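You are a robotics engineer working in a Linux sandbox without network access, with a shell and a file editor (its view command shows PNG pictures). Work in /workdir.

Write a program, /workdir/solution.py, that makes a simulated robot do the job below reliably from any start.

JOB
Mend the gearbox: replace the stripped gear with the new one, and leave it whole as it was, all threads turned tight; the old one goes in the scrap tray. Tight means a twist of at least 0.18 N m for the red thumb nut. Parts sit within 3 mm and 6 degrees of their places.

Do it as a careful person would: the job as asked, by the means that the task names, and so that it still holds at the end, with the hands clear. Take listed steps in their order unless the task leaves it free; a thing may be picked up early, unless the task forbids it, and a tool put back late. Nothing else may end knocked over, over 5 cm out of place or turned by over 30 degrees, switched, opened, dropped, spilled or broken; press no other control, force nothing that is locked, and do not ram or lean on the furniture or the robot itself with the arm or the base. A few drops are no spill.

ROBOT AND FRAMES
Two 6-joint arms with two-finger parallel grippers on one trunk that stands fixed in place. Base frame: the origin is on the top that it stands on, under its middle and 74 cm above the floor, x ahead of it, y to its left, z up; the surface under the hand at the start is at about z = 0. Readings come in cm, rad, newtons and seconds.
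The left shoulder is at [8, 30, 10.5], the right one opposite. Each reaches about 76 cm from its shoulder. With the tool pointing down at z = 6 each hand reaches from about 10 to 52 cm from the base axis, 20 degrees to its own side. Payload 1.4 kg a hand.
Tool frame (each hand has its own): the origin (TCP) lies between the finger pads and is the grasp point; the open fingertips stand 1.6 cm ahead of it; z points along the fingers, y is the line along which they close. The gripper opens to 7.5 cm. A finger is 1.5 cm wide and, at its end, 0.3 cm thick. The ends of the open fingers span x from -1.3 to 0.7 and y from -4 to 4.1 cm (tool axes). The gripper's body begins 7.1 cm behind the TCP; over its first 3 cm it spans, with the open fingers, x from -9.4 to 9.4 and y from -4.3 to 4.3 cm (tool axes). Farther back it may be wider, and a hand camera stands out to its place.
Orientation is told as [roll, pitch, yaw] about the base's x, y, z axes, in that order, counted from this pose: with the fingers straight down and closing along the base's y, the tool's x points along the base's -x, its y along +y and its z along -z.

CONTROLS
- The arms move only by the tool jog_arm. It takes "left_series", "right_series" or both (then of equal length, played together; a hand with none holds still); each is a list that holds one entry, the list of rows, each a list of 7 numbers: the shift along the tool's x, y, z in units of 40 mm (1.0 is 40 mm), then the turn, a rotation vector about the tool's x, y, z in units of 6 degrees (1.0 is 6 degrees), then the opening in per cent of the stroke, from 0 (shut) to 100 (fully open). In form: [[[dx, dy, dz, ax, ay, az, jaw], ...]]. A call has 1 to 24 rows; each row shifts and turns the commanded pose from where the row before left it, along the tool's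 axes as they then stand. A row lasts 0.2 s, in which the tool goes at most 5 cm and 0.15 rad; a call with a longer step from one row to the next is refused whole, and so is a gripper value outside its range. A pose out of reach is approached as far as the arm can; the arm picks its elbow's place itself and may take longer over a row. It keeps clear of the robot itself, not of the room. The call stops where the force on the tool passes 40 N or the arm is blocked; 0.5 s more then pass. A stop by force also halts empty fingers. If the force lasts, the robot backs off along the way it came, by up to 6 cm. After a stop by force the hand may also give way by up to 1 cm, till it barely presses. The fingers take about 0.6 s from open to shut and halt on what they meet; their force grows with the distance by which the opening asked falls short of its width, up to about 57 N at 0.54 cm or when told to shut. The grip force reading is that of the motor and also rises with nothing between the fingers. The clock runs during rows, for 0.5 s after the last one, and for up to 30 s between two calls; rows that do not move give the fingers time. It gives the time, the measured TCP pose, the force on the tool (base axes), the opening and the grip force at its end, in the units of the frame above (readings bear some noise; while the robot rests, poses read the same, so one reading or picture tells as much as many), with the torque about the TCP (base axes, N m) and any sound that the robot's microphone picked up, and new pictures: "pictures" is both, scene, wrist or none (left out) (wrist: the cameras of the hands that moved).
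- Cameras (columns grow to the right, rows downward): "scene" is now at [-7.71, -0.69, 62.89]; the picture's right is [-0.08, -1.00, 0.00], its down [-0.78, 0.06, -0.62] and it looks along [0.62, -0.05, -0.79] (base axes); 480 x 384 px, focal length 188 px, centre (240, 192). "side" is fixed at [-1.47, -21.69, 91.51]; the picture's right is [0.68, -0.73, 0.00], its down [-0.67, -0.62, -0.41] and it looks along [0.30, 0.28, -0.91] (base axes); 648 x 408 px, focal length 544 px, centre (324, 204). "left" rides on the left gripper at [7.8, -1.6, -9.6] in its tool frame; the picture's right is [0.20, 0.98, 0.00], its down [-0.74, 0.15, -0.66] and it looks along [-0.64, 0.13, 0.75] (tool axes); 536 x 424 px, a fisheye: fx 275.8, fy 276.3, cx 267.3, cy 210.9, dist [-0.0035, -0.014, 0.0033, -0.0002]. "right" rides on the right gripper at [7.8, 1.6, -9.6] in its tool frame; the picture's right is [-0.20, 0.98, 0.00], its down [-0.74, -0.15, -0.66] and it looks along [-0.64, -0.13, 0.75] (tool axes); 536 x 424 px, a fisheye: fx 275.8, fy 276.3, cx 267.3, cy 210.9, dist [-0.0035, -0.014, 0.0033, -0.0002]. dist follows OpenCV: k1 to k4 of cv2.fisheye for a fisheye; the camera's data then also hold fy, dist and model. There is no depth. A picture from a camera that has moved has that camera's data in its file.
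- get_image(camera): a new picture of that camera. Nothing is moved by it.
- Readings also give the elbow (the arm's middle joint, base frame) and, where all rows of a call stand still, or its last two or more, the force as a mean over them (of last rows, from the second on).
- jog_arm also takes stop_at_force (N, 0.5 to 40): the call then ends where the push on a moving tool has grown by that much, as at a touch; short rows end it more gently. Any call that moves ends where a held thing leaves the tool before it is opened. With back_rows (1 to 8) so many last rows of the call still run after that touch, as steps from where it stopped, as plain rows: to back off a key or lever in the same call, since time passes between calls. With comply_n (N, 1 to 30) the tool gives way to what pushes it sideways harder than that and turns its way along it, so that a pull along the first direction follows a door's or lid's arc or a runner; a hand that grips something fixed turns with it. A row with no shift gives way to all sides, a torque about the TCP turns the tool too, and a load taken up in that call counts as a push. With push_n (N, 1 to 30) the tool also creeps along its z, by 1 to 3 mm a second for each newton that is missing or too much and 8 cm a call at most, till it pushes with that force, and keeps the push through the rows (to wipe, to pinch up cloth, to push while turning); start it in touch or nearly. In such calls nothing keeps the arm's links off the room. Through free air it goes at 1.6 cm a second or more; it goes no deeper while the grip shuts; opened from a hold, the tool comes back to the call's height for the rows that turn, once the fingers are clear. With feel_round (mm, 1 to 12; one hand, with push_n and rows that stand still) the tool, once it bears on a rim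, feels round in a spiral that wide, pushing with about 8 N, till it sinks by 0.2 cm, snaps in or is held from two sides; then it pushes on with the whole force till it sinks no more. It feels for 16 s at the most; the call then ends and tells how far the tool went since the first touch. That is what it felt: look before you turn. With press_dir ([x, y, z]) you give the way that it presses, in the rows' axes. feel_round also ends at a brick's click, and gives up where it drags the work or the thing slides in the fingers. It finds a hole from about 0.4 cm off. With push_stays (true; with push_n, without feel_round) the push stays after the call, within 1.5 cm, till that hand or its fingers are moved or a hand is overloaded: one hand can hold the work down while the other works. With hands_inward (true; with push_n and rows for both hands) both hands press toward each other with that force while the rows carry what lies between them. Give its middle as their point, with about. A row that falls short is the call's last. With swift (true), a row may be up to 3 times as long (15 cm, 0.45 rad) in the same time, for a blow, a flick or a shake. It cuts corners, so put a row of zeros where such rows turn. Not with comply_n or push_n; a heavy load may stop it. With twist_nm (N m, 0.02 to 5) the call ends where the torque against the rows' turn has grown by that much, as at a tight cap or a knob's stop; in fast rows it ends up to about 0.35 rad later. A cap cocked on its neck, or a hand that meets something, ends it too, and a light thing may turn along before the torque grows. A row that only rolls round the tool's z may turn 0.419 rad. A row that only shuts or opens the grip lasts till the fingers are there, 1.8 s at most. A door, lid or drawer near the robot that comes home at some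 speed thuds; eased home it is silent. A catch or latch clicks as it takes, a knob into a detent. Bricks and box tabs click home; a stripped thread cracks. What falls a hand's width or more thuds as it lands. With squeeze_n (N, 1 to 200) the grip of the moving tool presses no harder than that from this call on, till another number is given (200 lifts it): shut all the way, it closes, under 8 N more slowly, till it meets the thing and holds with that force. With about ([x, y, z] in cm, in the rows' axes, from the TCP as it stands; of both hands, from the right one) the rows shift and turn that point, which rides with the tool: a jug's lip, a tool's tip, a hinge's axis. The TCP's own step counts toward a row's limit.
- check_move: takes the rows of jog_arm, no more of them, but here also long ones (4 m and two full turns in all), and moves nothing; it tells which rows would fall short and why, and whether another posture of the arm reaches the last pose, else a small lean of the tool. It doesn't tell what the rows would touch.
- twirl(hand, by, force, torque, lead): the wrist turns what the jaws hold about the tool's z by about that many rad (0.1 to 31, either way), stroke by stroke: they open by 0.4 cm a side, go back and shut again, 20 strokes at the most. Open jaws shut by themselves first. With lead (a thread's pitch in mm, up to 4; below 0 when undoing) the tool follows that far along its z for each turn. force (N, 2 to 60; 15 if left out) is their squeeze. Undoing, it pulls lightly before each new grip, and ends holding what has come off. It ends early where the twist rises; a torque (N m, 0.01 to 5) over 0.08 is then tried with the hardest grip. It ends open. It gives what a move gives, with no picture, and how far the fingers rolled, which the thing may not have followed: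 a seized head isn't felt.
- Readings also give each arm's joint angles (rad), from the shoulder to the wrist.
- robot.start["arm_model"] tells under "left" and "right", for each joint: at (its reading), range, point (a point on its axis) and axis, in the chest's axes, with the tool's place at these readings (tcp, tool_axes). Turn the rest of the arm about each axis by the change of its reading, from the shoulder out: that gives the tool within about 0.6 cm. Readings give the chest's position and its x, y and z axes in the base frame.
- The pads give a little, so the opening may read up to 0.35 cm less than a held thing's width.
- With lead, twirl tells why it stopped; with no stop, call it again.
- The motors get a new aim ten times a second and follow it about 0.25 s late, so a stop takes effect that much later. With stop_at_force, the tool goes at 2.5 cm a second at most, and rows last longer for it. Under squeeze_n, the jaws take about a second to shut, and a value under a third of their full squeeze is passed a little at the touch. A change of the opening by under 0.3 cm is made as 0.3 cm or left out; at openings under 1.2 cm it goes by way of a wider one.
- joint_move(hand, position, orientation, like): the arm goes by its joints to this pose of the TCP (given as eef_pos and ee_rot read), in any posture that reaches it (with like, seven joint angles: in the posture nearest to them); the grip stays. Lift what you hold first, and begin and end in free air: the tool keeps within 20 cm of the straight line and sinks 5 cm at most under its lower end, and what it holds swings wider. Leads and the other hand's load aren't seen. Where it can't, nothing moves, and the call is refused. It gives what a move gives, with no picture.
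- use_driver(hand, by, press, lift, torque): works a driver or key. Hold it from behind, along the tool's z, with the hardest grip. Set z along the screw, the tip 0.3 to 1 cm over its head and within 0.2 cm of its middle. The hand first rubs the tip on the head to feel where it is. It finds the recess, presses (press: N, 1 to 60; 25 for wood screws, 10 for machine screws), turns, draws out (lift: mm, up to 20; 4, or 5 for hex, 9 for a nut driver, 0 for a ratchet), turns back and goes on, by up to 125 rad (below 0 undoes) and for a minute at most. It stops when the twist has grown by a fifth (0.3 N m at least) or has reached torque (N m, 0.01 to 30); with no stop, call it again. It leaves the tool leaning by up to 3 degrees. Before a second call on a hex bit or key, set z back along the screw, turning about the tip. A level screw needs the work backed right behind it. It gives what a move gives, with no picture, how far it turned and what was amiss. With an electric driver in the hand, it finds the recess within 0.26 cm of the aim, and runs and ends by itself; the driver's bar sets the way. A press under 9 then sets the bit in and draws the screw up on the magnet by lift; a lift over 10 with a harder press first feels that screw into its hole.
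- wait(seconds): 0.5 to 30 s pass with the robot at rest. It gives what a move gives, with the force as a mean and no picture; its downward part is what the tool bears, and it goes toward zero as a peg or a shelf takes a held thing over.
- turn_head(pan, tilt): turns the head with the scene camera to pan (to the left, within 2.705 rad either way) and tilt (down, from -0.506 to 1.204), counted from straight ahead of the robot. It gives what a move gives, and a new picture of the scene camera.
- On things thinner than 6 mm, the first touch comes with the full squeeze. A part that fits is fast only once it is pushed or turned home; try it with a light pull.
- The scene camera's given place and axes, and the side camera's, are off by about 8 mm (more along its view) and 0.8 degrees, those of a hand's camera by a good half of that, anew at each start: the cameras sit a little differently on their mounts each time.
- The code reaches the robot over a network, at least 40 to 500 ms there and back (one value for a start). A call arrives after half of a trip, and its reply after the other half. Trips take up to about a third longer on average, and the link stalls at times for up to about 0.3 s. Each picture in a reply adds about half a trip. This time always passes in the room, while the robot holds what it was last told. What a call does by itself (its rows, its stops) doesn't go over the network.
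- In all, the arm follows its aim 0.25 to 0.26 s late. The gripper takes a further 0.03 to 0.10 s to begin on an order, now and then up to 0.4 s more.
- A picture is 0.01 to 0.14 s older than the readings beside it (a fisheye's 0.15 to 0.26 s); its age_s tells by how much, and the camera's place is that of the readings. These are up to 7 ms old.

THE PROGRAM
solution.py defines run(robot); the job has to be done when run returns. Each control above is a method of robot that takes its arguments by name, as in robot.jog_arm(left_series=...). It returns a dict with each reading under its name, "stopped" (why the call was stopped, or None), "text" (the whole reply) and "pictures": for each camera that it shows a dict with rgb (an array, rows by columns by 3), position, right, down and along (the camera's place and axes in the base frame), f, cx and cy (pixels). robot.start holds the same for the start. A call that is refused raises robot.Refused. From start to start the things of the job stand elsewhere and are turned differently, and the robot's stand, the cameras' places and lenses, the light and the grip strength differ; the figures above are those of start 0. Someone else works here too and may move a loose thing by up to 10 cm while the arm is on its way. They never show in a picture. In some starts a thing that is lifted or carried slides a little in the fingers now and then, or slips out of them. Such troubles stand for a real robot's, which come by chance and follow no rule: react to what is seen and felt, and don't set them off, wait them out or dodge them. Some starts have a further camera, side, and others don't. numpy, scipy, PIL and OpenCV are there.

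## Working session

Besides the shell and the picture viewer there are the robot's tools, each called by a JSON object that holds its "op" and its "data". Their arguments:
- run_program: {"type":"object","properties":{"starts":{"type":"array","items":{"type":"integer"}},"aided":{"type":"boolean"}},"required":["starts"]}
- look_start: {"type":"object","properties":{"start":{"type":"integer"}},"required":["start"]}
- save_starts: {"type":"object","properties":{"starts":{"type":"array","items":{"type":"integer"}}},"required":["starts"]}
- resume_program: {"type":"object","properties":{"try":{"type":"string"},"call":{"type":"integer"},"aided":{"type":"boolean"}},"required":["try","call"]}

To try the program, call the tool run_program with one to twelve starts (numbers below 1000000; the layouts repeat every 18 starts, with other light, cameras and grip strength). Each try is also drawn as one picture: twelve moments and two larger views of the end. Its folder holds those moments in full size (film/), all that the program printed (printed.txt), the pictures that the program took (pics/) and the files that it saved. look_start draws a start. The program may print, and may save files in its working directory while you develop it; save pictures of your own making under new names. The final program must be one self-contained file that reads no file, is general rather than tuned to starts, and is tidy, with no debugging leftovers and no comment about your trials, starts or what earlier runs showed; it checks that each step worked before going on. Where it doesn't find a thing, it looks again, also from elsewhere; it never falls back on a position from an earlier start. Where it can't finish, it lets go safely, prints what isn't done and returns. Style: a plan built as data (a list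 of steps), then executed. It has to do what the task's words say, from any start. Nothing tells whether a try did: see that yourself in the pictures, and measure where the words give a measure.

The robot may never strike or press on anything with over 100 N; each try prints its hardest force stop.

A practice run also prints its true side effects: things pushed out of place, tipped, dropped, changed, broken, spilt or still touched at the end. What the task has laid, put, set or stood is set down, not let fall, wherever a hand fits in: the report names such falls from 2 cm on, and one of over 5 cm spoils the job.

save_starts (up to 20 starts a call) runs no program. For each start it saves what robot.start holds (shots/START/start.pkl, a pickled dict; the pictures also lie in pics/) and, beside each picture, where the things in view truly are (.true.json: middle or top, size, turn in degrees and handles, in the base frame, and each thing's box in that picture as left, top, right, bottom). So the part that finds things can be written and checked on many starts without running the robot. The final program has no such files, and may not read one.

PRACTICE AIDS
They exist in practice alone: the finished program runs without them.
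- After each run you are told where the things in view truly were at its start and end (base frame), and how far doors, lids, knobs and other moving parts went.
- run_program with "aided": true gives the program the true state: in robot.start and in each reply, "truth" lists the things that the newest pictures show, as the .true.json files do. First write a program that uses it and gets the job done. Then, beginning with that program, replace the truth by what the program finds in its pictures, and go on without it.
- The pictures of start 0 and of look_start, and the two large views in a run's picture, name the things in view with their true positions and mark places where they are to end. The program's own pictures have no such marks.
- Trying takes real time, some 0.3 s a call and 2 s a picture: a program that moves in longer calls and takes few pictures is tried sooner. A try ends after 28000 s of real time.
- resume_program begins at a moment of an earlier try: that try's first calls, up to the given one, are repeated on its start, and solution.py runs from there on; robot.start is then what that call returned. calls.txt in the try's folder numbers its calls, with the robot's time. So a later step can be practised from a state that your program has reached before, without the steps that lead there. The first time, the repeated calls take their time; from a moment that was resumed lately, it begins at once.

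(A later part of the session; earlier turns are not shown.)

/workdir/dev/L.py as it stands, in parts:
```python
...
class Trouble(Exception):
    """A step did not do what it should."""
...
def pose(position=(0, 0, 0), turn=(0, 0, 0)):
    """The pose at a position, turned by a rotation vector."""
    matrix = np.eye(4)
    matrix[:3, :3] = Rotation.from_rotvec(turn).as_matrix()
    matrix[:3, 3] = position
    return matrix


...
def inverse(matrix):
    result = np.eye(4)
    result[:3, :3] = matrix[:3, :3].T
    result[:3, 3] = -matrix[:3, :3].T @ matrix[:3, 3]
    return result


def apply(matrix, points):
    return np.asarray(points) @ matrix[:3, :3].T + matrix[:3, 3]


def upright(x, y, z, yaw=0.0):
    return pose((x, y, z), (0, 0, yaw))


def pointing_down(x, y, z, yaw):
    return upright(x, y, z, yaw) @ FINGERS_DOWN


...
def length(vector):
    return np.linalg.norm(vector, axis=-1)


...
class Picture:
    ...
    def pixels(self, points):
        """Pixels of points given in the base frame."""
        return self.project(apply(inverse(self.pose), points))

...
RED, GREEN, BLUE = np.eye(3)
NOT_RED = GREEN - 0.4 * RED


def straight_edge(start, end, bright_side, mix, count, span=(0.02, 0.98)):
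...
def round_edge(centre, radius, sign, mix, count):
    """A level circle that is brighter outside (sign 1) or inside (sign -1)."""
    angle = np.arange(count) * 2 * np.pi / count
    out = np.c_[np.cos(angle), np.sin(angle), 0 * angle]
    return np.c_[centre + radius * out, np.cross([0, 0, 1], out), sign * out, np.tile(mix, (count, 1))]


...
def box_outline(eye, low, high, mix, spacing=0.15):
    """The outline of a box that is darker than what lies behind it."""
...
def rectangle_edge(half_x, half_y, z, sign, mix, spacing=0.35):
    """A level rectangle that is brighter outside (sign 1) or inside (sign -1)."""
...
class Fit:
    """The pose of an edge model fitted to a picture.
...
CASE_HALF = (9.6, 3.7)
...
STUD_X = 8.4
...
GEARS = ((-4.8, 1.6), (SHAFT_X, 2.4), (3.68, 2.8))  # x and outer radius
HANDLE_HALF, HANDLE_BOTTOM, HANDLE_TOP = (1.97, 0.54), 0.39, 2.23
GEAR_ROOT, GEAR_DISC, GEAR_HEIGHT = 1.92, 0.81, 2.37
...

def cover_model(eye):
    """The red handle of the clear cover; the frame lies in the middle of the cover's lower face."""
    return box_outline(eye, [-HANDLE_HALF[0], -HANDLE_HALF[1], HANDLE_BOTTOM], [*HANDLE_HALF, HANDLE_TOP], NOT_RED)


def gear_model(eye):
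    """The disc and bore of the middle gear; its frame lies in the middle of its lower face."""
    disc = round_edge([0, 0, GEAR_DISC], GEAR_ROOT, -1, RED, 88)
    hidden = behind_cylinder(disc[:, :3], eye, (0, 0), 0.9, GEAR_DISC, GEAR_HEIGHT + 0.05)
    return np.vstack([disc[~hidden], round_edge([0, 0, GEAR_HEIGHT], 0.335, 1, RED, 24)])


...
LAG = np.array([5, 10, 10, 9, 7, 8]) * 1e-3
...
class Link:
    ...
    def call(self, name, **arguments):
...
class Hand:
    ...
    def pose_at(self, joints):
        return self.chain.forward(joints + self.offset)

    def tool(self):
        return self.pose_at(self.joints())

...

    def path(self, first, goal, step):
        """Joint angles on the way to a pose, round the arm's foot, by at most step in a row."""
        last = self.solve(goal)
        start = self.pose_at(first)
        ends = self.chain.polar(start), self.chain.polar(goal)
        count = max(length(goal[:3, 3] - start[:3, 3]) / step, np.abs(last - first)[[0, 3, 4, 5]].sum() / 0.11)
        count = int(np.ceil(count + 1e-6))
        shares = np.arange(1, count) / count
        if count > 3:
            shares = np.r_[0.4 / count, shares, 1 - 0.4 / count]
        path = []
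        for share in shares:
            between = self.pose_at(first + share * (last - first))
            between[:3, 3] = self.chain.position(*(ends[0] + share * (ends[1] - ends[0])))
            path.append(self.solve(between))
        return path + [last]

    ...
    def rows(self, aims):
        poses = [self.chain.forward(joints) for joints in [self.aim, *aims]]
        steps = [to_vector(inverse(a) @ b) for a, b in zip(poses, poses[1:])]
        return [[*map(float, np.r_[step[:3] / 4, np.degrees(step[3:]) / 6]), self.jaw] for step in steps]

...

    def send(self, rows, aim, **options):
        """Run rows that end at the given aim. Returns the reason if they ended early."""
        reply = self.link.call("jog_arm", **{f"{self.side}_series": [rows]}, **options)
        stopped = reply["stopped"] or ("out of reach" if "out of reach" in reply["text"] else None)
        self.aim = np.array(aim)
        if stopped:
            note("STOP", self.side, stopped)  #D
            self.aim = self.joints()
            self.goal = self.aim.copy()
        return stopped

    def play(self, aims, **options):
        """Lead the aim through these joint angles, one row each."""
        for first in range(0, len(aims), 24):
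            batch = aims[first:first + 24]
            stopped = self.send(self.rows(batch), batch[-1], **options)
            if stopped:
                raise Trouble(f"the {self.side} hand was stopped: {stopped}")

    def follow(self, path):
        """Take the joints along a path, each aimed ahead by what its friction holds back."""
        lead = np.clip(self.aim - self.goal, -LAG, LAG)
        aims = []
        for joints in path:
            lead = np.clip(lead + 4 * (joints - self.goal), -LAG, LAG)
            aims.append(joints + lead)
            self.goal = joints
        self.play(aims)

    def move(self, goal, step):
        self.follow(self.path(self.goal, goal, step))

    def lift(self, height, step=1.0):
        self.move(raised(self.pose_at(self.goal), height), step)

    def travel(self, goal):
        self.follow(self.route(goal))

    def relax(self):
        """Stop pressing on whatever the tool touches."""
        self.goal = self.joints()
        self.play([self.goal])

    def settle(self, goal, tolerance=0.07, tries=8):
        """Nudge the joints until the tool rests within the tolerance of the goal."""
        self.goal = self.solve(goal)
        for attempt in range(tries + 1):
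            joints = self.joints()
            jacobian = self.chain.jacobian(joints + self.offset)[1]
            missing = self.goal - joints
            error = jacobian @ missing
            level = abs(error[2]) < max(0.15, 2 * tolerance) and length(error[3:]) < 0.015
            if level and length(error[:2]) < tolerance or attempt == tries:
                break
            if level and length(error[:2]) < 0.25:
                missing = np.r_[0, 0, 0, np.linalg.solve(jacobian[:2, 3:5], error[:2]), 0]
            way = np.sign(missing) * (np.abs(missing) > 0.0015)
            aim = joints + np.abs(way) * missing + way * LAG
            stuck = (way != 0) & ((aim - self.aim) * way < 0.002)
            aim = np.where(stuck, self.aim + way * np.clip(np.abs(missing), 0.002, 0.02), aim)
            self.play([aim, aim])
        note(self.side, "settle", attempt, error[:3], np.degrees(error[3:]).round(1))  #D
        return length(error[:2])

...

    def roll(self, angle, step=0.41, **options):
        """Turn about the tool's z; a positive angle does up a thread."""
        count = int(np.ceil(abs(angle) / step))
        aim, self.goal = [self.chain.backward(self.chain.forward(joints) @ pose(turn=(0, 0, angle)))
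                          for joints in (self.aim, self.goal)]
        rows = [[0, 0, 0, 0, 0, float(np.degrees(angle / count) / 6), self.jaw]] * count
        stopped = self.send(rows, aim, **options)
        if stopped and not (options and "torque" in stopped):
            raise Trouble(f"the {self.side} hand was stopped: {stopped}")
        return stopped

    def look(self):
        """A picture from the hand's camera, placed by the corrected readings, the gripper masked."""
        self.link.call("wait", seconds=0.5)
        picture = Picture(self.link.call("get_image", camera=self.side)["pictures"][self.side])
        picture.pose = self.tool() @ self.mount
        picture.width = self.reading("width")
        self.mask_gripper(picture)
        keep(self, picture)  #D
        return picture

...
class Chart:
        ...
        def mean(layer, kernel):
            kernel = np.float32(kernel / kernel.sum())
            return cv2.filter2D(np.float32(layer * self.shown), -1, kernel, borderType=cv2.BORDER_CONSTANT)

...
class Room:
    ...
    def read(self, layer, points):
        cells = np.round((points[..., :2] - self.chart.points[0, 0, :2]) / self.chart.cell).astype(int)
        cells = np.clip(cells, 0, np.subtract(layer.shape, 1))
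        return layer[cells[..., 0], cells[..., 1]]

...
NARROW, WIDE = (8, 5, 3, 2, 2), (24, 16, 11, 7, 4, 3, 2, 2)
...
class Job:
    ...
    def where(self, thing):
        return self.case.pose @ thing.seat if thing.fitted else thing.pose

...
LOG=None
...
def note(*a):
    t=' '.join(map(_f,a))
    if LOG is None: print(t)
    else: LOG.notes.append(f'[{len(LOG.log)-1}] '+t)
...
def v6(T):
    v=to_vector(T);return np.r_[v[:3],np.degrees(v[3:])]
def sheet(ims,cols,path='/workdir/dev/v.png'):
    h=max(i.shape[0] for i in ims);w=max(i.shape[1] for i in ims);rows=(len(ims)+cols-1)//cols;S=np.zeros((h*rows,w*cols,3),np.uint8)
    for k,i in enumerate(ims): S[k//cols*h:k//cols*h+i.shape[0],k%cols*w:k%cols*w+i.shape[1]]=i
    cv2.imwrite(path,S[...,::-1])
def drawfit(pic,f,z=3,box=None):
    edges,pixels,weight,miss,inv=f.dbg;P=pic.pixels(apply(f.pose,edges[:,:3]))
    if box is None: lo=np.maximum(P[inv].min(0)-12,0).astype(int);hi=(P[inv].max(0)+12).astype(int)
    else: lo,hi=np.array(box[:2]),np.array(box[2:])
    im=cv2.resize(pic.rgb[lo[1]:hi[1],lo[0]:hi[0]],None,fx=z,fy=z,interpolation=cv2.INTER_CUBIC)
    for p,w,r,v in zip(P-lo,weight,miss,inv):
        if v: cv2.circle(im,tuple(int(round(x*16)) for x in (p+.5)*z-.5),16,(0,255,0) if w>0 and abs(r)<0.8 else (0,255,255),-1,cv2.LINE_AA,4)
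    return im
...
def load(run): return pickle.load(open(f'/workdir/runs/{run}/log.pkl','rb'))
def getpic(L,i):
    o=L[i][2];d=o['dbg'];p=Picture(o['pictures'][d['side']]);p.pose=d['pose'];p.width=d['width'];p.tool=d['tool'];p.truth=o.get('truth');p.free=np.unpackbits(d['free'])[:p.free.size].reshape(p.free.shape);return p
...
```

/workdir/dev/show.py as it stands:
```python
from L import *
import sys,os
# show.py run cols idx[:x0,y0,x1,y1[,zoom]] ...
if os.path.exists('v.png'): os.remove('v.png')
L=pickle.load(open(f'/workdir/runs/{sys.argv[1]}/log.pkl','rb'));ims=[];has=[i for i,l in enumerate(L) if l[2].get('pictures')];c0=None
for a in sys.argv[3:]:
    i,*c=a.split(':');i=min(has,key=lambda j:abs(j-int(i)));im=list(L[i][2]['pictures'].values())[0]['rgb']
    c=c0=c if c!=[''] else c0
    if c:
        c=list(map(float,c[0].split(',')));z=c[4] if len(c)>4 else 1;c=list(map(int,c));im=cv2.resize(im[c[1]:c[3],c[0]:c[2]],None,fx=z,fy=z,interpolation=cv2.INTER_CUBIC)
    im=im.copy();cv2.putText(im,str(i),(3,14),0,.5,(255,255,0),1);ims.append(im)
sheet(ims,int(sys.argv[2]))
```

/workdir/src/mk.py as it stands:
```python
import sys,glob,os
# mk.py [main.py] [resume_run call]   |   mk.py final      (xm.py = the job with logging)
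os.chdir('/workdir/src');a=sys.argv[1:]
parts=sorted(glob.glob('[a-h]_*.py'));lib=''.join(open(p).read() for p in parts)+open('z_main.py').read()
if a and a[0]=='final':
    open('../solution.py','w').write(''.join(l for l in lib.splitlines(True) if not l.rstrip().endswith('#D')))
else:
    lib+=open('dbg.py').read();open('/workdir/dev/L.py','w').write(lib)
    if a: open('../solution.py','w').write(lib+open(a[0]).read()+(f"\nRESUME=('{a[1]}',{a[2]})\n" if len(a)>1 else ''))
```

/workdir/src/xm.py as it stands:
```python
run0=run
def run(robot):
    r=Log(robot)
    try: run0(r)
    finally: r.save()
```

```bash
cd /workdir/runs; grep -E "^\[1(3[3-9]|4[0-4])\]" 013_start13/notes.txt | cut -c1-150; cd ../dev; cat > t2.py <<'E'
from L import *
import sys
L=load(sys.argv[1]);side=sys.argv[2]
for i in range(int(sys.argv[3]),int(sys.argv[4])+1):
    n,k,o=L[i]
    if side+'_eef_pos' not in o: print(i,n);continue
    r=k.get(side+'_series',[[]])[0]
    print(i,n,len(r),'jaw',round(r[-1][6]) if r else '',{a:b for a,b in k.items() if 'series' not in a},o[side+'_eef_pos'],'w',o[side+'_width'],'F',o[side+'_force'],o['time_s'],(o['stopped'] or '')[:60])
E
python3 t2.py 013_start13 left 137 144; echo; awk '/== fit the cover/{c++} c==1' ../runs/013_start1/notes.txt | grep -v "fit gearbox\|settle" | head -30 | cut -c1-170; grep -B8 "does not show" ../runs/013_start1/notes.txt | cut -c1-150 | tail -5
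```

```text
[133] left settle 1 [0.24 -0.05 0.42] [-0.50 -0.70 -0.20]
[138] left settle 1 [-0.18 0.10 -0.19] [0.30 0.40 -0.30]
[143] left settle 1 [-0.08 0.66 -0.88] [1.30 0.70 0.60]
[144] TROUBLE the fingers closed to 0.0 cm on the left nut
[144] == undo the left nut
137 jog_arm 10 jaw 49 {} [35.2, 1.13, 7.86] w 3.7 F [2.2, -1.2, 1.4] 227.0 
138 jog_arm 2 jaw 49 {} [35.59, 0.9, 8.5] w 3.7 F [-0.2, -1.4, 1.0] 228.1 
139 jog_arm 1 jaw 0 {'squeeze_n': 30} [35.49, 1.2, 8.5] w 2.46 F [-0.2, -0.2, -0.1] 230.0 
140 jog_arm 10 jaw 0 {} [35.69, 0.98, 8.32] w 2.45 F [3.2, -2.1, -0.1] 232.7 
141 jog_arm 1 jaw 49 {} [35.8, 0.88, 8.48] w 3.65 F [1.6, -0.4, -0.1] 233.8 
142 jog_arm 10 jaw 49 {} [35.52, 0.32, 9.38] w 3.65 F [-0.2, -1.7, 1.9] 236.4 
143 jog_arm 2 jaw 49 {} [35.5, 0.34, 9.25] w 3.64 F [-2.2, -2.1, 6.7] 237.5 
144 jog_arm 1 jaw 0 {'squeeze_n': 30} [35.32, 1.07, 9.21] w 0.0 F [-1.5, 0.3, 6.0] 239.8 

[307] == fit the cover
[309] choose right [35.84 -1.02 2.60] 90.22 0.62 -0.76
[312] fit cover 85 0.92 [36.17 -1.07 -0.15 0.42 -1.14 -89.79] e[0.27 -0.17 -0.15] y0
[312] fit cover 85 0.92 [36.17 -1.07 -0.16 0.31 -1.14 -89.84] e[0.27 -0.17 -0.16] y0
[315] fit cover 77 0.76 [36.06 -0.84 -0.15 1.33 -0.81 -90.10] e[0.16 0.06 -0.15] y-0
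[315] fit cover 77 0.76 [36.06 -0.84 -0.15 1.36 -0.82 -90.10] e[0.16 0.06 -0.15] y-0
[323] choose right [21.14 -3.52 7.62] 93.32 0.26 -0.53
[337] watch cover 19 0.42 29 0.96 [0.02 0.04 -0.00 -0.06 0.02 0.08] [0.35 -0.09 1.10 0.95 4.62 -0.28] e[0.02 -0.43 1.05] y-1 tilt1
[337] line up 0.50 e[0.02 -0.43 1.05] y-1 tilt1 e[0.12 -0.16 0.12] y-0
[348] watch cover 25 0.73 25 0.73 [0.01 0.00 -0.00 0.04 -0.02 0.01] [0.02 0.01 -0.08 -0.02 -2.33 0.29] e[-0.01 -0.55 1.88] y-1 tilt5
[348] line up 0.13 e[-0.01 -0.55 1.88] y-1 tilt5 e[0.11 -0.26 0.16] y-1
[355] watch cover 25 0.73 25 0.73 [-0.00 -0.00 -0.00 0.03 -0.02 -0.00] [-0.03 0.02 -0.14 -0.05 -1.50 0.17] e[-0.05 -0.44 1.80] y-0 tilt5
[355] line up 0.12 e[-0.05 -0.44 1.80] y-0 tilt5 e[0.13 -0.13 0.11] y-0
[356] press 1.36 [0.10 4.10 16.10]
[357] press 1.36 [1.30 3.10 13.90]
[358] press 1.37 [0.90 2.80 14.60]
[359] press 1.37 [0.40 2.20 14.90]
[371] watch cover 25 0.73 26 0.73 [-0.00 0.00 -0.00 0.05 -0.03 -0.01] [-0.01 0.02 -0.12 0.02 -1.98 0.22] e[0.01 -0.45 1.73] y-1 tilt4
[371] line up 0.11 e[0.01 -0.45 1.73] y-1 tilt4 e[0.20 -0.09 0.12] y-1
[382] watch cover 25 0.73 26 0.73 [-0.00 0.00 -0.00 0.00 -0.01 0.01] [-0.02 0.01 -0.11 -0.19 -1.24 0.23] e[0.01 -0.41 1.70] y-1 tilt4
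[382] line up 0.14 e[0.01 -0.41 1.70] y-1 tilt4 e[0.17 -0.07 0.11] y-1
[393] watch cover 25 0.73 26 0.73 [0.00 -0.00 -0.01 0.05 -0.02 -0.00] [-0.01 0.01 -0.12 0.03 -1.93 0.27] e[-0.02 -0.42 1.73] y-1 tilt4
[393] line up 0.12 e[-0.02 -0.42 1.73] y-1 tilt4 e[0.10 -0.09 0.10] y-0
[394] press 0.83 [0.80 0.70 10.80]
[395] press 0.82 [1.00 0.30 11.30]
[396] press 0.83 [-0.30 1.50 11.00]
[397] press 0.82 [0.40 1.40 11.60]
[409] watch cover 26 0.73 25 0.67 [0.01 -0.01 -0.01 -0.02 0.03 -0.01] [-0.07 0.01 -0.16 -0.30 1.04 0.17] e[-0.07 -0.59 0.83] y-0
[409] line up 0.11 e[-0.07 -0.59 0.83] y-0 e[0.02 -0.22 -0.10] y-0
[420] watch cover 26 0.73 24 0.73 [-0.00 -0.01 -0.00 -0.04 0.01 0.01] [-0.08 0.00 -0.08 -0.18 1.79 0.05] e[-0.13 -0.63 0.48] y-0
[228] fit gearbox 245 0.83 [20.81 -3.40 -0.03 -0.15 -0.91 -86.65] e[-0.19 -0.20 -0.03] y-1
[228] fit gearbox 245 0.83 [20.81 -3.40 -0.03 -0.15 -0.91 -86.65] e[-0.19 -0.20 -0.03] y-1
[228] fit stripped gear 86 0.57 [20.73 -2.22 2.71 0.13 -1.15 -86.65] e[-0.37 -0.22 0.01]
[228] fit stripped gear 25 0.22 [20.56 -4.72 2.04 0.68 -0.15 93.38] e[-0.54 -2.72 -0.66]
[228] TROUBLE the stripped gear does not show
```

```bash
cd /workdir/runs; awk '/== lift the cover/{c++} c>=1' 013_start3/notes.txt | grep -v "settle" | head -32 | cut -c1-150; cd ../dev; python3 show.py 013_start3 3 203 213 216 219
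```

```text
[188] == lift the cover off
[192] choose right [25.68 -2.75 7.47] 94.03 0.91 -0.65
[195] fit gearbox 254 0.90 [25.18 -2.88 0.08 -0.09 -0.09 -85.14] e[0.08 0.02 0.08] y1
[195] fit gearbox 254 0.90 [25.18 -2.88 0.08 -0.09 -0.09 -85.15] e[0.08 0.02 0.08] y1
[198] fit gearbox 215 0.86 [25.22 -2.81 0.07 0.40 -0.35 -85.21] e[0.12 0.09 0.07] y1
[198] fit gearbox 215 0.86 [25.22 -2.81 0.07 0.40 -0.35 -85.21] e[0.12 0.09 0.07] y1
[205] places cover 2664 [2.27]
[206] choose right [12.00 -2.89 2.40] 90.00 0.38 -0.21
[207] STOP right stopped in row 4 (right hand): the held thing left the tool; the commanded pose is now the measured one
[209] TROUBLE the right hand was stopped: stopped in row 4 (right hand): the held thing left the tool; the commanded pose is now the measured one
[209] == lift the cover off
[211] choose right [21.04 -2.29 2.45] 93.58 0.56 -0.52
[214] fit cover 32 0.16 [21.52 -3.58 -0.08 0.16 -0.32 -85.37] e[3.42 -0.78 -0.08] y1 tilt46
[214] fit cover 32 0.16 [21.61 -4.63 -0.12 0.14 -0.29 -85.37] e[3.51 -1.83 -0.12] y1 tilt46
[214] fit cover 90 1.00 [18.80 -2.56 2.30 34.60 -26.33 -83.58] e[0.70 0.24 2.30] y-3 tilt46
[215] choose right [17.26 -2.81 4.19] 90.77 4.42 -0.14
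[218] fit cover 36 0.34 [18.02 -2.88 3.10 0.21 0.16 -86.10] e[-0.08 -0.08 3.10] y-0 tilt46
[218] fit cover 36 0.34 [18.03 -2.86 3.09 0.22 0.15 -86.09] e[-0.07 -0.06 3.09] y-0 tilt46
[218] fit cover 69 0.61 [18.76 -2.24 2.31 31.06 -14.57 -81.00] e[0.66 0.56 2.31] y0 tilt46
[218] fit cover 44 0.47 [20.51 7.21 6.16 3.67 0.12 -95.01] e[2.41 10.01 6.16] y-9 tilt46
[218] fit cover 37 0.63 [24.71 15.18 0.37 -2.17 0.17 -4.19] e[6.61 17.98 0.37] y82 tilt46
[221] fit cover 24 0.31 [18.45 -2.63 2.43 0.23 -0.16 -84.23] e[0.35 0.17 2.43] y2 tilt46
[221] fit cover 23 0.31 [18.45 -2.62 2.42 0.16 -0.03 -84.91] e[0.35 0.18 2.42] y1 tilt46
[221] fit cover 50 0.70 [19.88 -0.05 0.10 35.24 8.31 -70.17] e[1.78 2.75 0.10] y8 tilt46
[221] fit cover 28 0.19 [22.15 14.47 0.60 -6.85 -3.84 -113.17] e[4.05 17.27 0.60] y-27 tilt46
[221] fit cover 42 0.42 [-0.84 10.07 0.64 5.15 -0.09 -66.67] e[-18.94 12.87 0.64] y19 tilt46
[221] TROUBLE the cover is not where it was
[221] == lift the cover off
[223] choose right [19.35 -1.30 2.13] 102.42 4.64 -0.68
[226] fit cover 0 0.00 [19.88 -0.05 0.10 0.00 0.00 -77.58] e[1.78 2.75 0.10] y8 tilt46
[226] fit cover 32 0.12 [18.14 -2.09 1.77 -0.40 0.45 -70.91] e[0.04 0.71 1.77] y15 tilt46
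[226] fit cover 41 0.37 [17.50 -1.79 1.83 -7.45 33.61 -71.83] e[-0.60 1.01 1.83] y17 tilt46
```

View /workdir/dev/v.png

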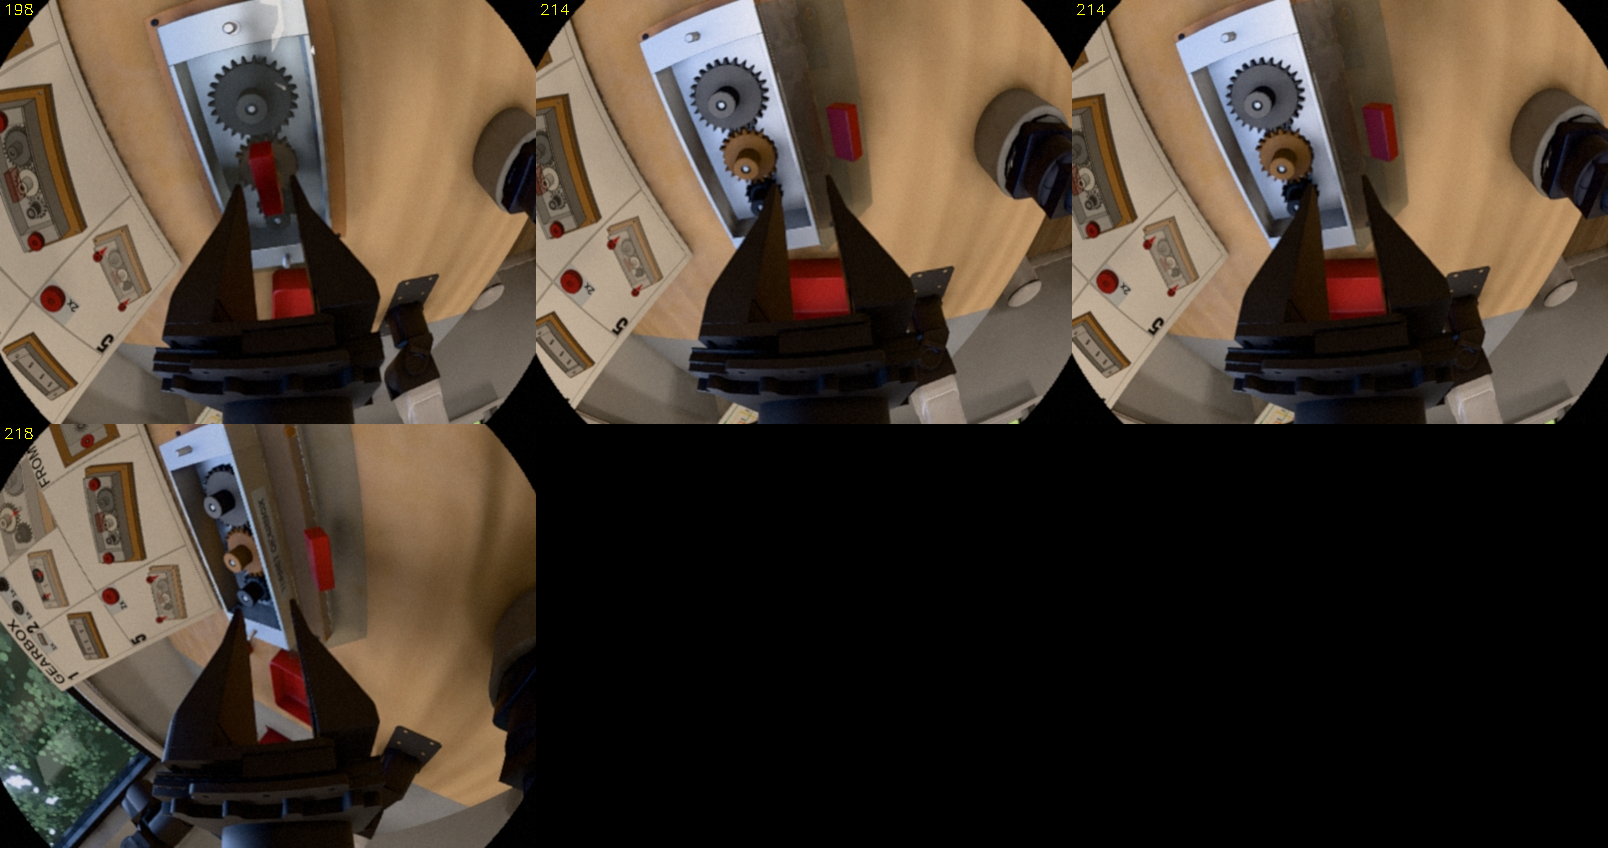

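```bash
cd /workdir/dev; python3 t2.py 013_start3 right 201 209; cat > t3.py <<'E'
from L import *
import sys
L=load(sys.argv[1]);last=None
for i in range(int(sys.argv[3]),int(sys.argv[4])+1):
    for t in L[i][2].get('truth') or []:
        if sys.argv[2] in t['name'] and 'centre' in t:
            v=(t['centre'],t['yaw'],t['tilt'])
            if v!=last: print(i,L[i][0][:4],*v,end=' | ')
            last=v
E
python3 t3.py 013_start3 cover 195 215; echo;  python3 t3.py 013_start1 cover 315 360
```

```text
201 jog_arm 2 jaw 35 {} [25.28, -2.52, 7.9] w 2.65 F [-0.4, -1.9, 0.0] 328.1 
202 jog_arm 2 jaw 35 {} [25.17, -3.08, 7.75] w 2.65 F [1.0, 0.2, 0.8] 329.1 
203 jog_arm 2 jaw 35 {} [25.19, -2.82, 7.71] w 2.65 F [0.3, 0.2, -0.3] 330.1 
204 jog_arm 1 jaw 0 {'squeeze_n': 200} [25.12, -2.77, 7.68] w 1.16 F [-1.6, -0.3, 0.0] 331.1 
205 jog_arm 11 jaw 0 {} [25.14, -2.86, 10.63] w 1.16 F [0.4, -0.8, -1.4] 333.9 
206 check_move
207 jog_arm 18 jaw 0 {} [21.06, -2.23, 10.78] w 0.0 F [1.4, 1.5, 0.5] 335.4 stopped in row 4 (right hand): the held thing left the tool;
208 jog_arm 1 jaw 0 {} [21.09, -2.26, 10.76] w 0.0 F [0.5, 0.0, -1.1] 336.2 
209 jog_arm 1 jaw 40 {} [21.1, -2.27, 10.76] w 3.0 F [-0.3, -0.2, 0.9] 337.2 
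195 get_ [25.0, -2.9, 6.4] -86.0 0 | 204 jog_ [25.0, -2.8, 6.4] -86.0 0 | 205 jog_ [25.0, -2.9, 9.3] -86.0 0 | 207 jog_ [18.0, -2.8, 3.7] -84.0 47 | 208 jog_ [18.1, -2.8, 3.5] -86.0 46 | 
315 get_ [35.9, -0.9, 1.2] -90.0 0 | 321 jog_ [36.2, -1.0, 1.2] -90.0 0 | 322 jog_ [36.1, -1.0, 3.9] -90.0 1 | 324 jog_ [21.2, -3.4, 9.5] -87.0 1 | 327 jog_ [21.2, -3.4, 7.7] -87.0 1 | 328 jog_ [20.9, -3.4, 7.7] -86.0 1 | 329 jog_ [21.1, -3.2, 8.1] -86.0 0 | 330 jog_ [20.9, -3.3, 8.1] -86.0 1 | 331 jog_ [21.1, -3.4, 7.9] -86.0 0 | 332 jog_ [21.1, -3.2, 7.9] -86.0 0 | 333 jog_ [21.0, -3.4, 8.0] -86.0 1 | 334 jog_ [21.1, -3.3, 7.9] -86.0 0 | 335 jog_ [21.0, -3.4, 8.0] -86.0 1 | 338 jog_ [21.2, -3.0, 7.2] -86.0 5 | 356 jog_ [21.2, -3.0, 7.0] -86.0 4 | 360 jog_ [21.2, -3.0, 7.9] -86.0 4 | 
```

```bash
cd /workdir/dev; cat > t4.py <<'E'
from L import *
ims=[]
for run,idx in (('013_start1',(315,326,337)),('013_start13',(234,341,352))):
    L=load(run)
    for i in idx:
        i=min([j for j,l in enumerate(L) if 'dbg' in l[2]],key=lambda j:abs(j-i));p=getpic(L,i)
        H=p.tool@inverse(pointing_down(0,0,2.45 if i!=315 else 4.25,0))
        f=Fit(p,H,cover_model,[.15,.1,.1,.02,.02,.02],(8,5,3,2,2));print(i,f.count,round(f.share,2),v6(inverse(H)@f.pose).round(2))
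        ims.append(drawfit(p,f,4,(205,135,300,260)))
sheet(ims,3)
E
python3 t4.py
```

```text
315 77 0.76 [ 0.27  0.36 -0.12 -1.38  0.82 -0.27]
326 36 1.0 [ 0.17 -0.03  0.13  1.24  0.19  0.89]
337 28 0.96 [ 0.19 -0.08  0.13  0.48  0.03  0.44]
234 30 0.38 [-0.04 -0.05 -0.13  0.23  0.61  0.08]
341 29 0.76 [-0.08  0.02 -0.02 -0.03 -0.45  0.1 ]
352 25 0.5 [-0.09  0.01 -0.03 -0.33 -0.33 -0.29]
```

View /workdir/dev/v.png

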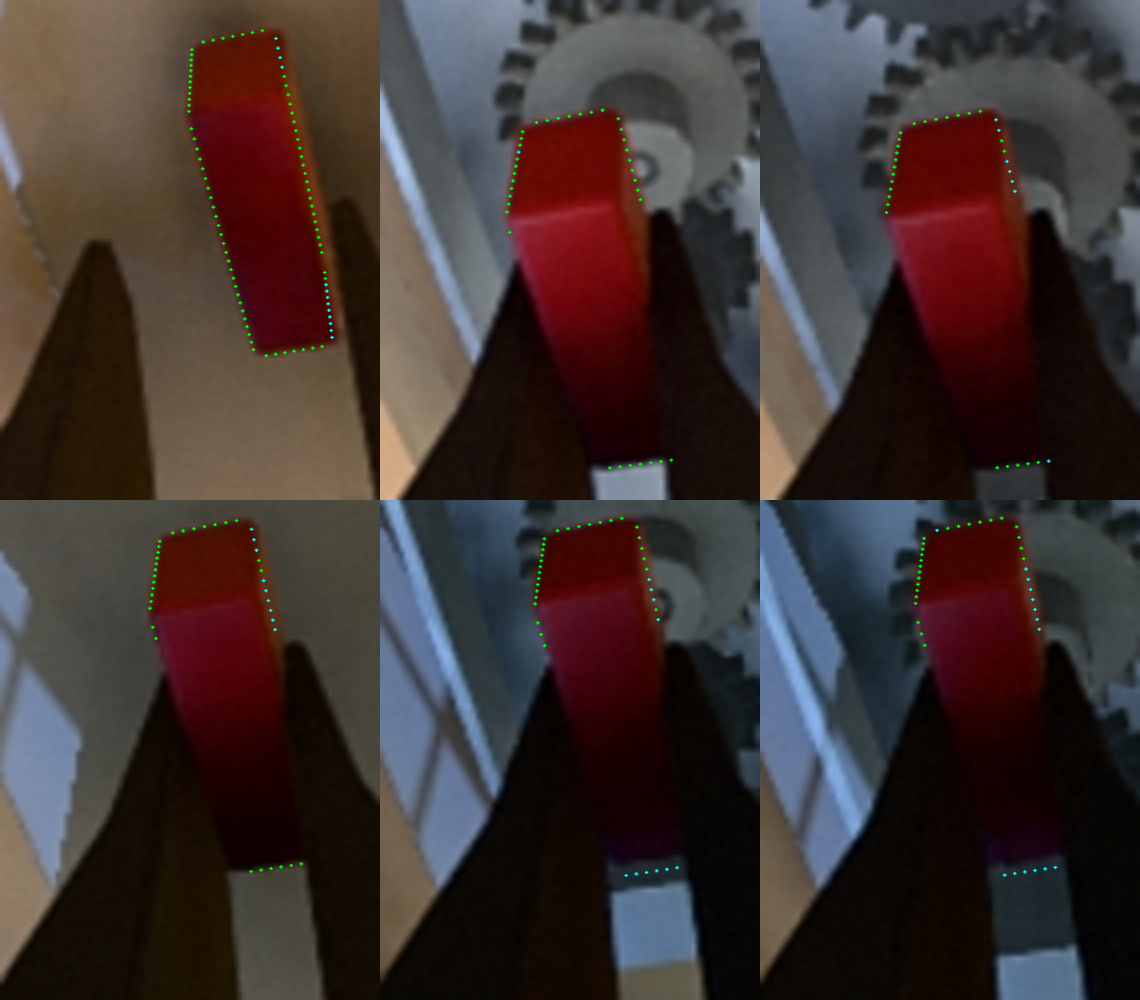

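```bash
cd /workdir/dev; cat > t4.py <<'E'
from L import *
ims=[]
for run,idx in (('013_start1',(315,326,337)),('013_start13',(234,341,352))):
    L=load(run)
    for i in idx:
        i=min([j for j,l in enumerate(L) if 'dbg' in l[2]],key=lambda j:abs(j-i));p=getpic(L,i)
        H=p.tool@inverse(pointing_down(0,0,2.45 if i!=315 else 4.25,0))
        im=cv2.resize(p.rgb[0:130,110:350],None,fx=2.2,fy=2.2,interpolation=cv2.INTER_CUBIC)
        E=np.vstack([rectangle_edge(9.6,3.7,.5,1,RED,1.),round_edge([-8.4,0,.5],.5,1,RED,6)])
        for q in (p.pixels(apply(H,E[:,:3]))-[110,0]+.5)*2.2-.5:
            if abs(q).max()<2000: cv2.circle(im,tuple(int(x) for x in q),1,(0,255,0),-1)
        ims.append(im)
sheet(ims,3)
E
python3 t4.py
```

```text
(no output)
```

View /workdir/dev/v.png

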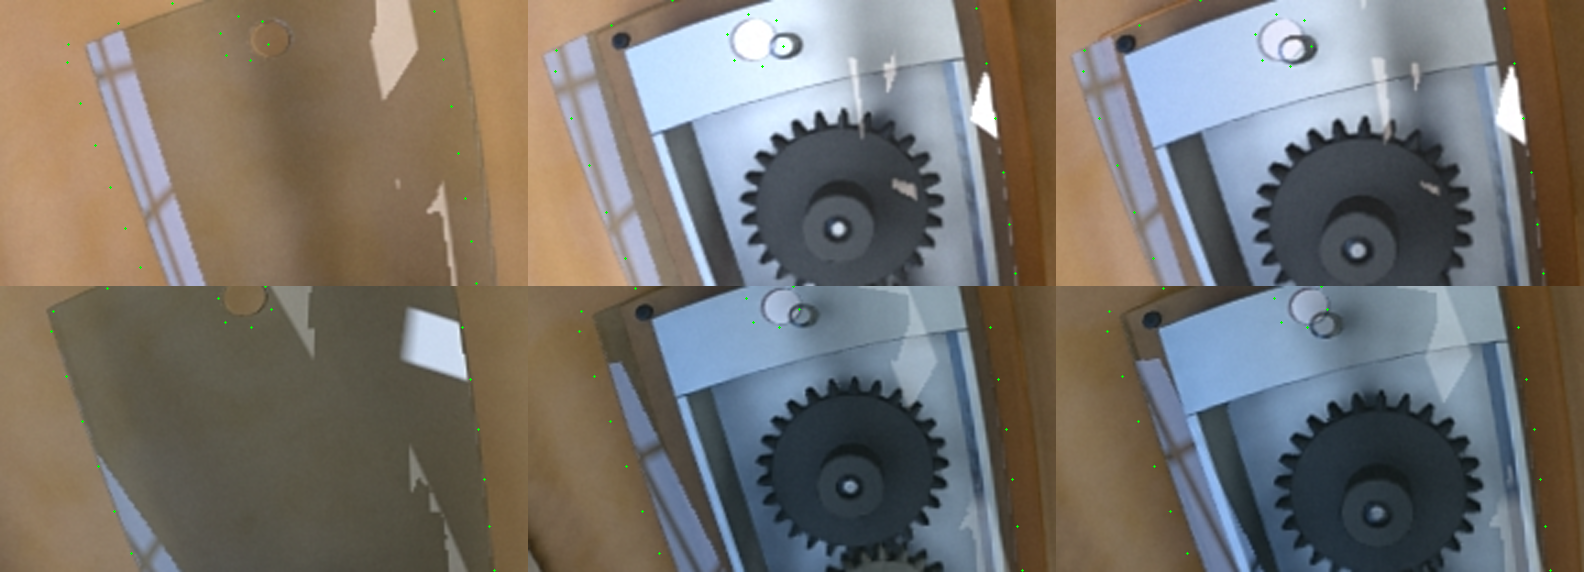

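```bash
cd /workdir/src; python3 - <<'E'
p='d_hand.py';t=open(p).read()
a=t.index("    def send(self");b=t.index("    def move(self")
t=t[:a]+'''    def play(self, aims, **options):
        """Lead the aim through these joint angles. Returns whether a twist ended the move."""
        fine = [self.aim]
        for aim, row in zip(aims, np.array(self.rows(aims))):
            count = int(np.ceil(max(length(row[:3]) / 1.15, length(row[3:6]) / 1.38, 1e-6)))
            fine += list(np.linspace(fine[-1], aim, count + 1)[1:])
        for first in range(1, len(fine), 24):
            batch = fine[first:first + 24]
            reply = self.link.call("jog_arm", **{f"{self.side}_series": [self.rows(batch)]}, **options)
            self.aim = batch[-1]
            stopped = reply["stopped"] or ("out of reach" if "out of reach" in reply["text"] else None)
            if stopped:
                note("STOP", self.side, stopped[:70])  #D
                self.aim = self.goal = self.joints()
                if "twist_nm" in options and "torque" in stopped:
                    return True
                raise Trouble(f"the {self.side} hand was {stopped}")
        return False

    def follow(self, path, **options):
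        """Take the joints along a path, each aimed ahead by what its friction holds back."""
        lead = np.clip(self.aim - self.goal, -LAG, LAG)
        aims = []
        for joints in path:
            lead = np.clip(lead + 4 * (joints - self.goal), -LAG, LAG)
            aims.append(joints + lead)
            self.goal = joints
        stopped = self.play(aims, **options)
        lags(self, path, lead)  #D
        return stopped

'''+t[b:]
a=t.index("    def roll(self");b=t.index("    def look(self")
t=t[:a]+'''    def roll(self, angle, turn=0.13, **options):
        """Turn about the tool's z; a positive angle does up a thread."""
        goal = self.pose_at(self.goal) @ pose(turn=(0, 0, angle))
        return self.follow(self.path(self.goal, goal, 1, turn), **options)

'''+t[b:]
t=t.replace('''    def path(self, first, goal, step):
        """Joint angles on the way to a pose, round the arm's foot, by at most step in a row."""''','''    def path(self, first, goal, step, turn=0.13):
        """Joint angles on the way to a pose, round the arm's foot, by at most step and turn in a row."""''')
t=t.replace("np.abs(last - first)[[0, 3, 4, 5]].sum() / 0.11)","np.abs(last - first)[[0, 3, 4, 5]].sum() / turn)")
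t=t.replace('''        note(self.side, "settle", attempt, error[:3], np.degrees(error[3:]).round(1))  #D\n''','''        note(self.side, "settle", attempt, error[:3]) if length(error[:3]) > 0.35 else 0  #D\n''')
open(p,'w').write(t)

p='c_things.py';t=open(p).read()
a=t.index("def cover_model(eye):");b=t.index("def gear_model(")
t=t[:a]+'''def handle_model(eye):
    """The red handle of the clear cover; the frame lies in the middle of the cover's lower face."""
    return box_outline(eye, [-HANDLE_HALF[0], -HANDLE_HALF[1], HANDLE_BOTTOM], [*HANDLE_HALF, HANDLE_TOP], NOT_RED)


def cover_model(eye):
    """The cover as it shows against the table."""
    holes = [round_edge([x, 0, PLATE], HOLE_RADIUS, -1, WARM, 16) for x in (STUD_X, -STUD_X)]
    plate = box_outline(eye, [-CASE_HALF[0], -CASE_HALF[1], 0], [*CASE_HALF, PLATE], WARM, 0.3)
    return np.vstack([handle_model(eye), plate, *holes])


'''+t[b:]
t=t.replace("HANDLE_HALF, HANDLE_BOTTOM","PLATE, HOLE_RADIUS = 0.4, 0.4\nHANDLE_HALF, HANDLE_BOTTOM",1)
open(p,'w').write(t)
p='b_cam.py';t=open(p).read()
t=t.replace("NOT_RED = GREEN - 0.4 * RED\n","NOT_RED = GREEN - 0.4 * RED\nWARM = RED - 0.6 * BLUE\n")
open(p,'w').write(t)
E
cat >> dbg.py <<'E'
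def lags(hand,path,lead):
    if LOG is None or len(path)<4: return
    LOG.log[-1][2]['lag']=dict(side=hand.side,way=np.where(np.abs(lead)>=LAG*.99,np.sign(lead),0),lag=hand.aim-hand.joints(),load=hand.load and hand.load.name,jaw=hand.jaw,q=hand.goal)
E
python3 mk.py xm.py; cd ../dev; cat > t4.py <<'E'
from L import *
import L as M
data=[]
for run,idx,k in (('013_start1',(312,315),'cover'),('013_start13',(234,327,330),'cover'),('012_start1',(197,201,304,308,314),'cover')):
    L=load(run)
    for i in idx:
        i=min([j for j,l in enumerate(L) if 'dbg' in l[2]],key=lambda j:abs(j-i));p=getpic(L,i)
        t=[t for t in p.truth if 'cover' in t['name']][0];G=upright(*t['centre'][:2],t['foot_top_z'][0],np.radians(t['yaw']))
        f=Fit(p,G,handle_model,[1,1,.3,.02,.02,.05],WIDE);f=Fit(p,f.pose,cover_model,[1,1,1,.1,.1,.1],WIDE);print(i,f.count,round(f.share,2),round(f.cost,2),v6(inverse(G)@f.pose).round(2));data.append((p,f))
sheet([drawfit(p,f,1.5,(100,0,400,300)) for p,f in data[:8]],4)
for name,vals in (('PLATE',(.3,.4,.5)),('HOLE_RADIUS',(.34,.37,.4,.43)),('HANDLE_TOP',(2.15,2.23,2.3))):
    old=getattr(M,name)
    for v in vals:
        setattr(M,name,v);print(name,v,np.mean([Fit(p,f.pose,cover_model,[1,1,1,.1,.1,.1],(3,2,2,2)).cost for p,f in data]).round(3),end='; ')
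    setattr(M,name,old)
E
python3 t4.py
```

```text
312 232 0.85 0.24 [ 0.33  0.14  0.27 -0.61 -0.72  0.02]
315 178 0.8 0.23 [ 0.18  0.03  0.21 -0.23 -0.26  0.11]
234 132 0.71 0.22 [ 0.15 -0.57  0.42 -0.91 -0.4  -0.06]
327 232 0.9 0.17 [ 0.08 -0.42  0.38 -1.01  0.32  0.1 ]
330 194 0.78 0.23 [ 0.11 -0.39  0.28 -0.52  0.48 -0.38]
197 144 0.75 0.25 [ 0.08  0.37  0.24 -0.9  -0.03  0.83]
201 141 0.7 0.26 [ 0.02  0.36  0.21 -0.58  0.07  0.73]
304 179 0.74 0.29 [ 0.04  0.39  0.17  0.02 -0.16  0.8 ]
311 165 0.64 0.32 [ 0.02  0.32  0.24  0.14 -0.03  0.93]
314 139 0.67 0.27 [ 0.02  0.36  0.24 -0.04 -0.04  0.97]
PLATE 0.3 0.229; PLATE 0.4 0.248; PLATE 0.5 0.237; HOLE_RADIUS 0.34 0.211; HOLE_RADIUS 0.37 0.207; HOLE_RADIUS 0.4 0.248; HOLE_RADIUS 0.43 0.259; HANDLE_TOP 2.15 0.224; HANDLE_TOP 2.23 0.248; HANDLE_TOP 2.3 0.249; 
```

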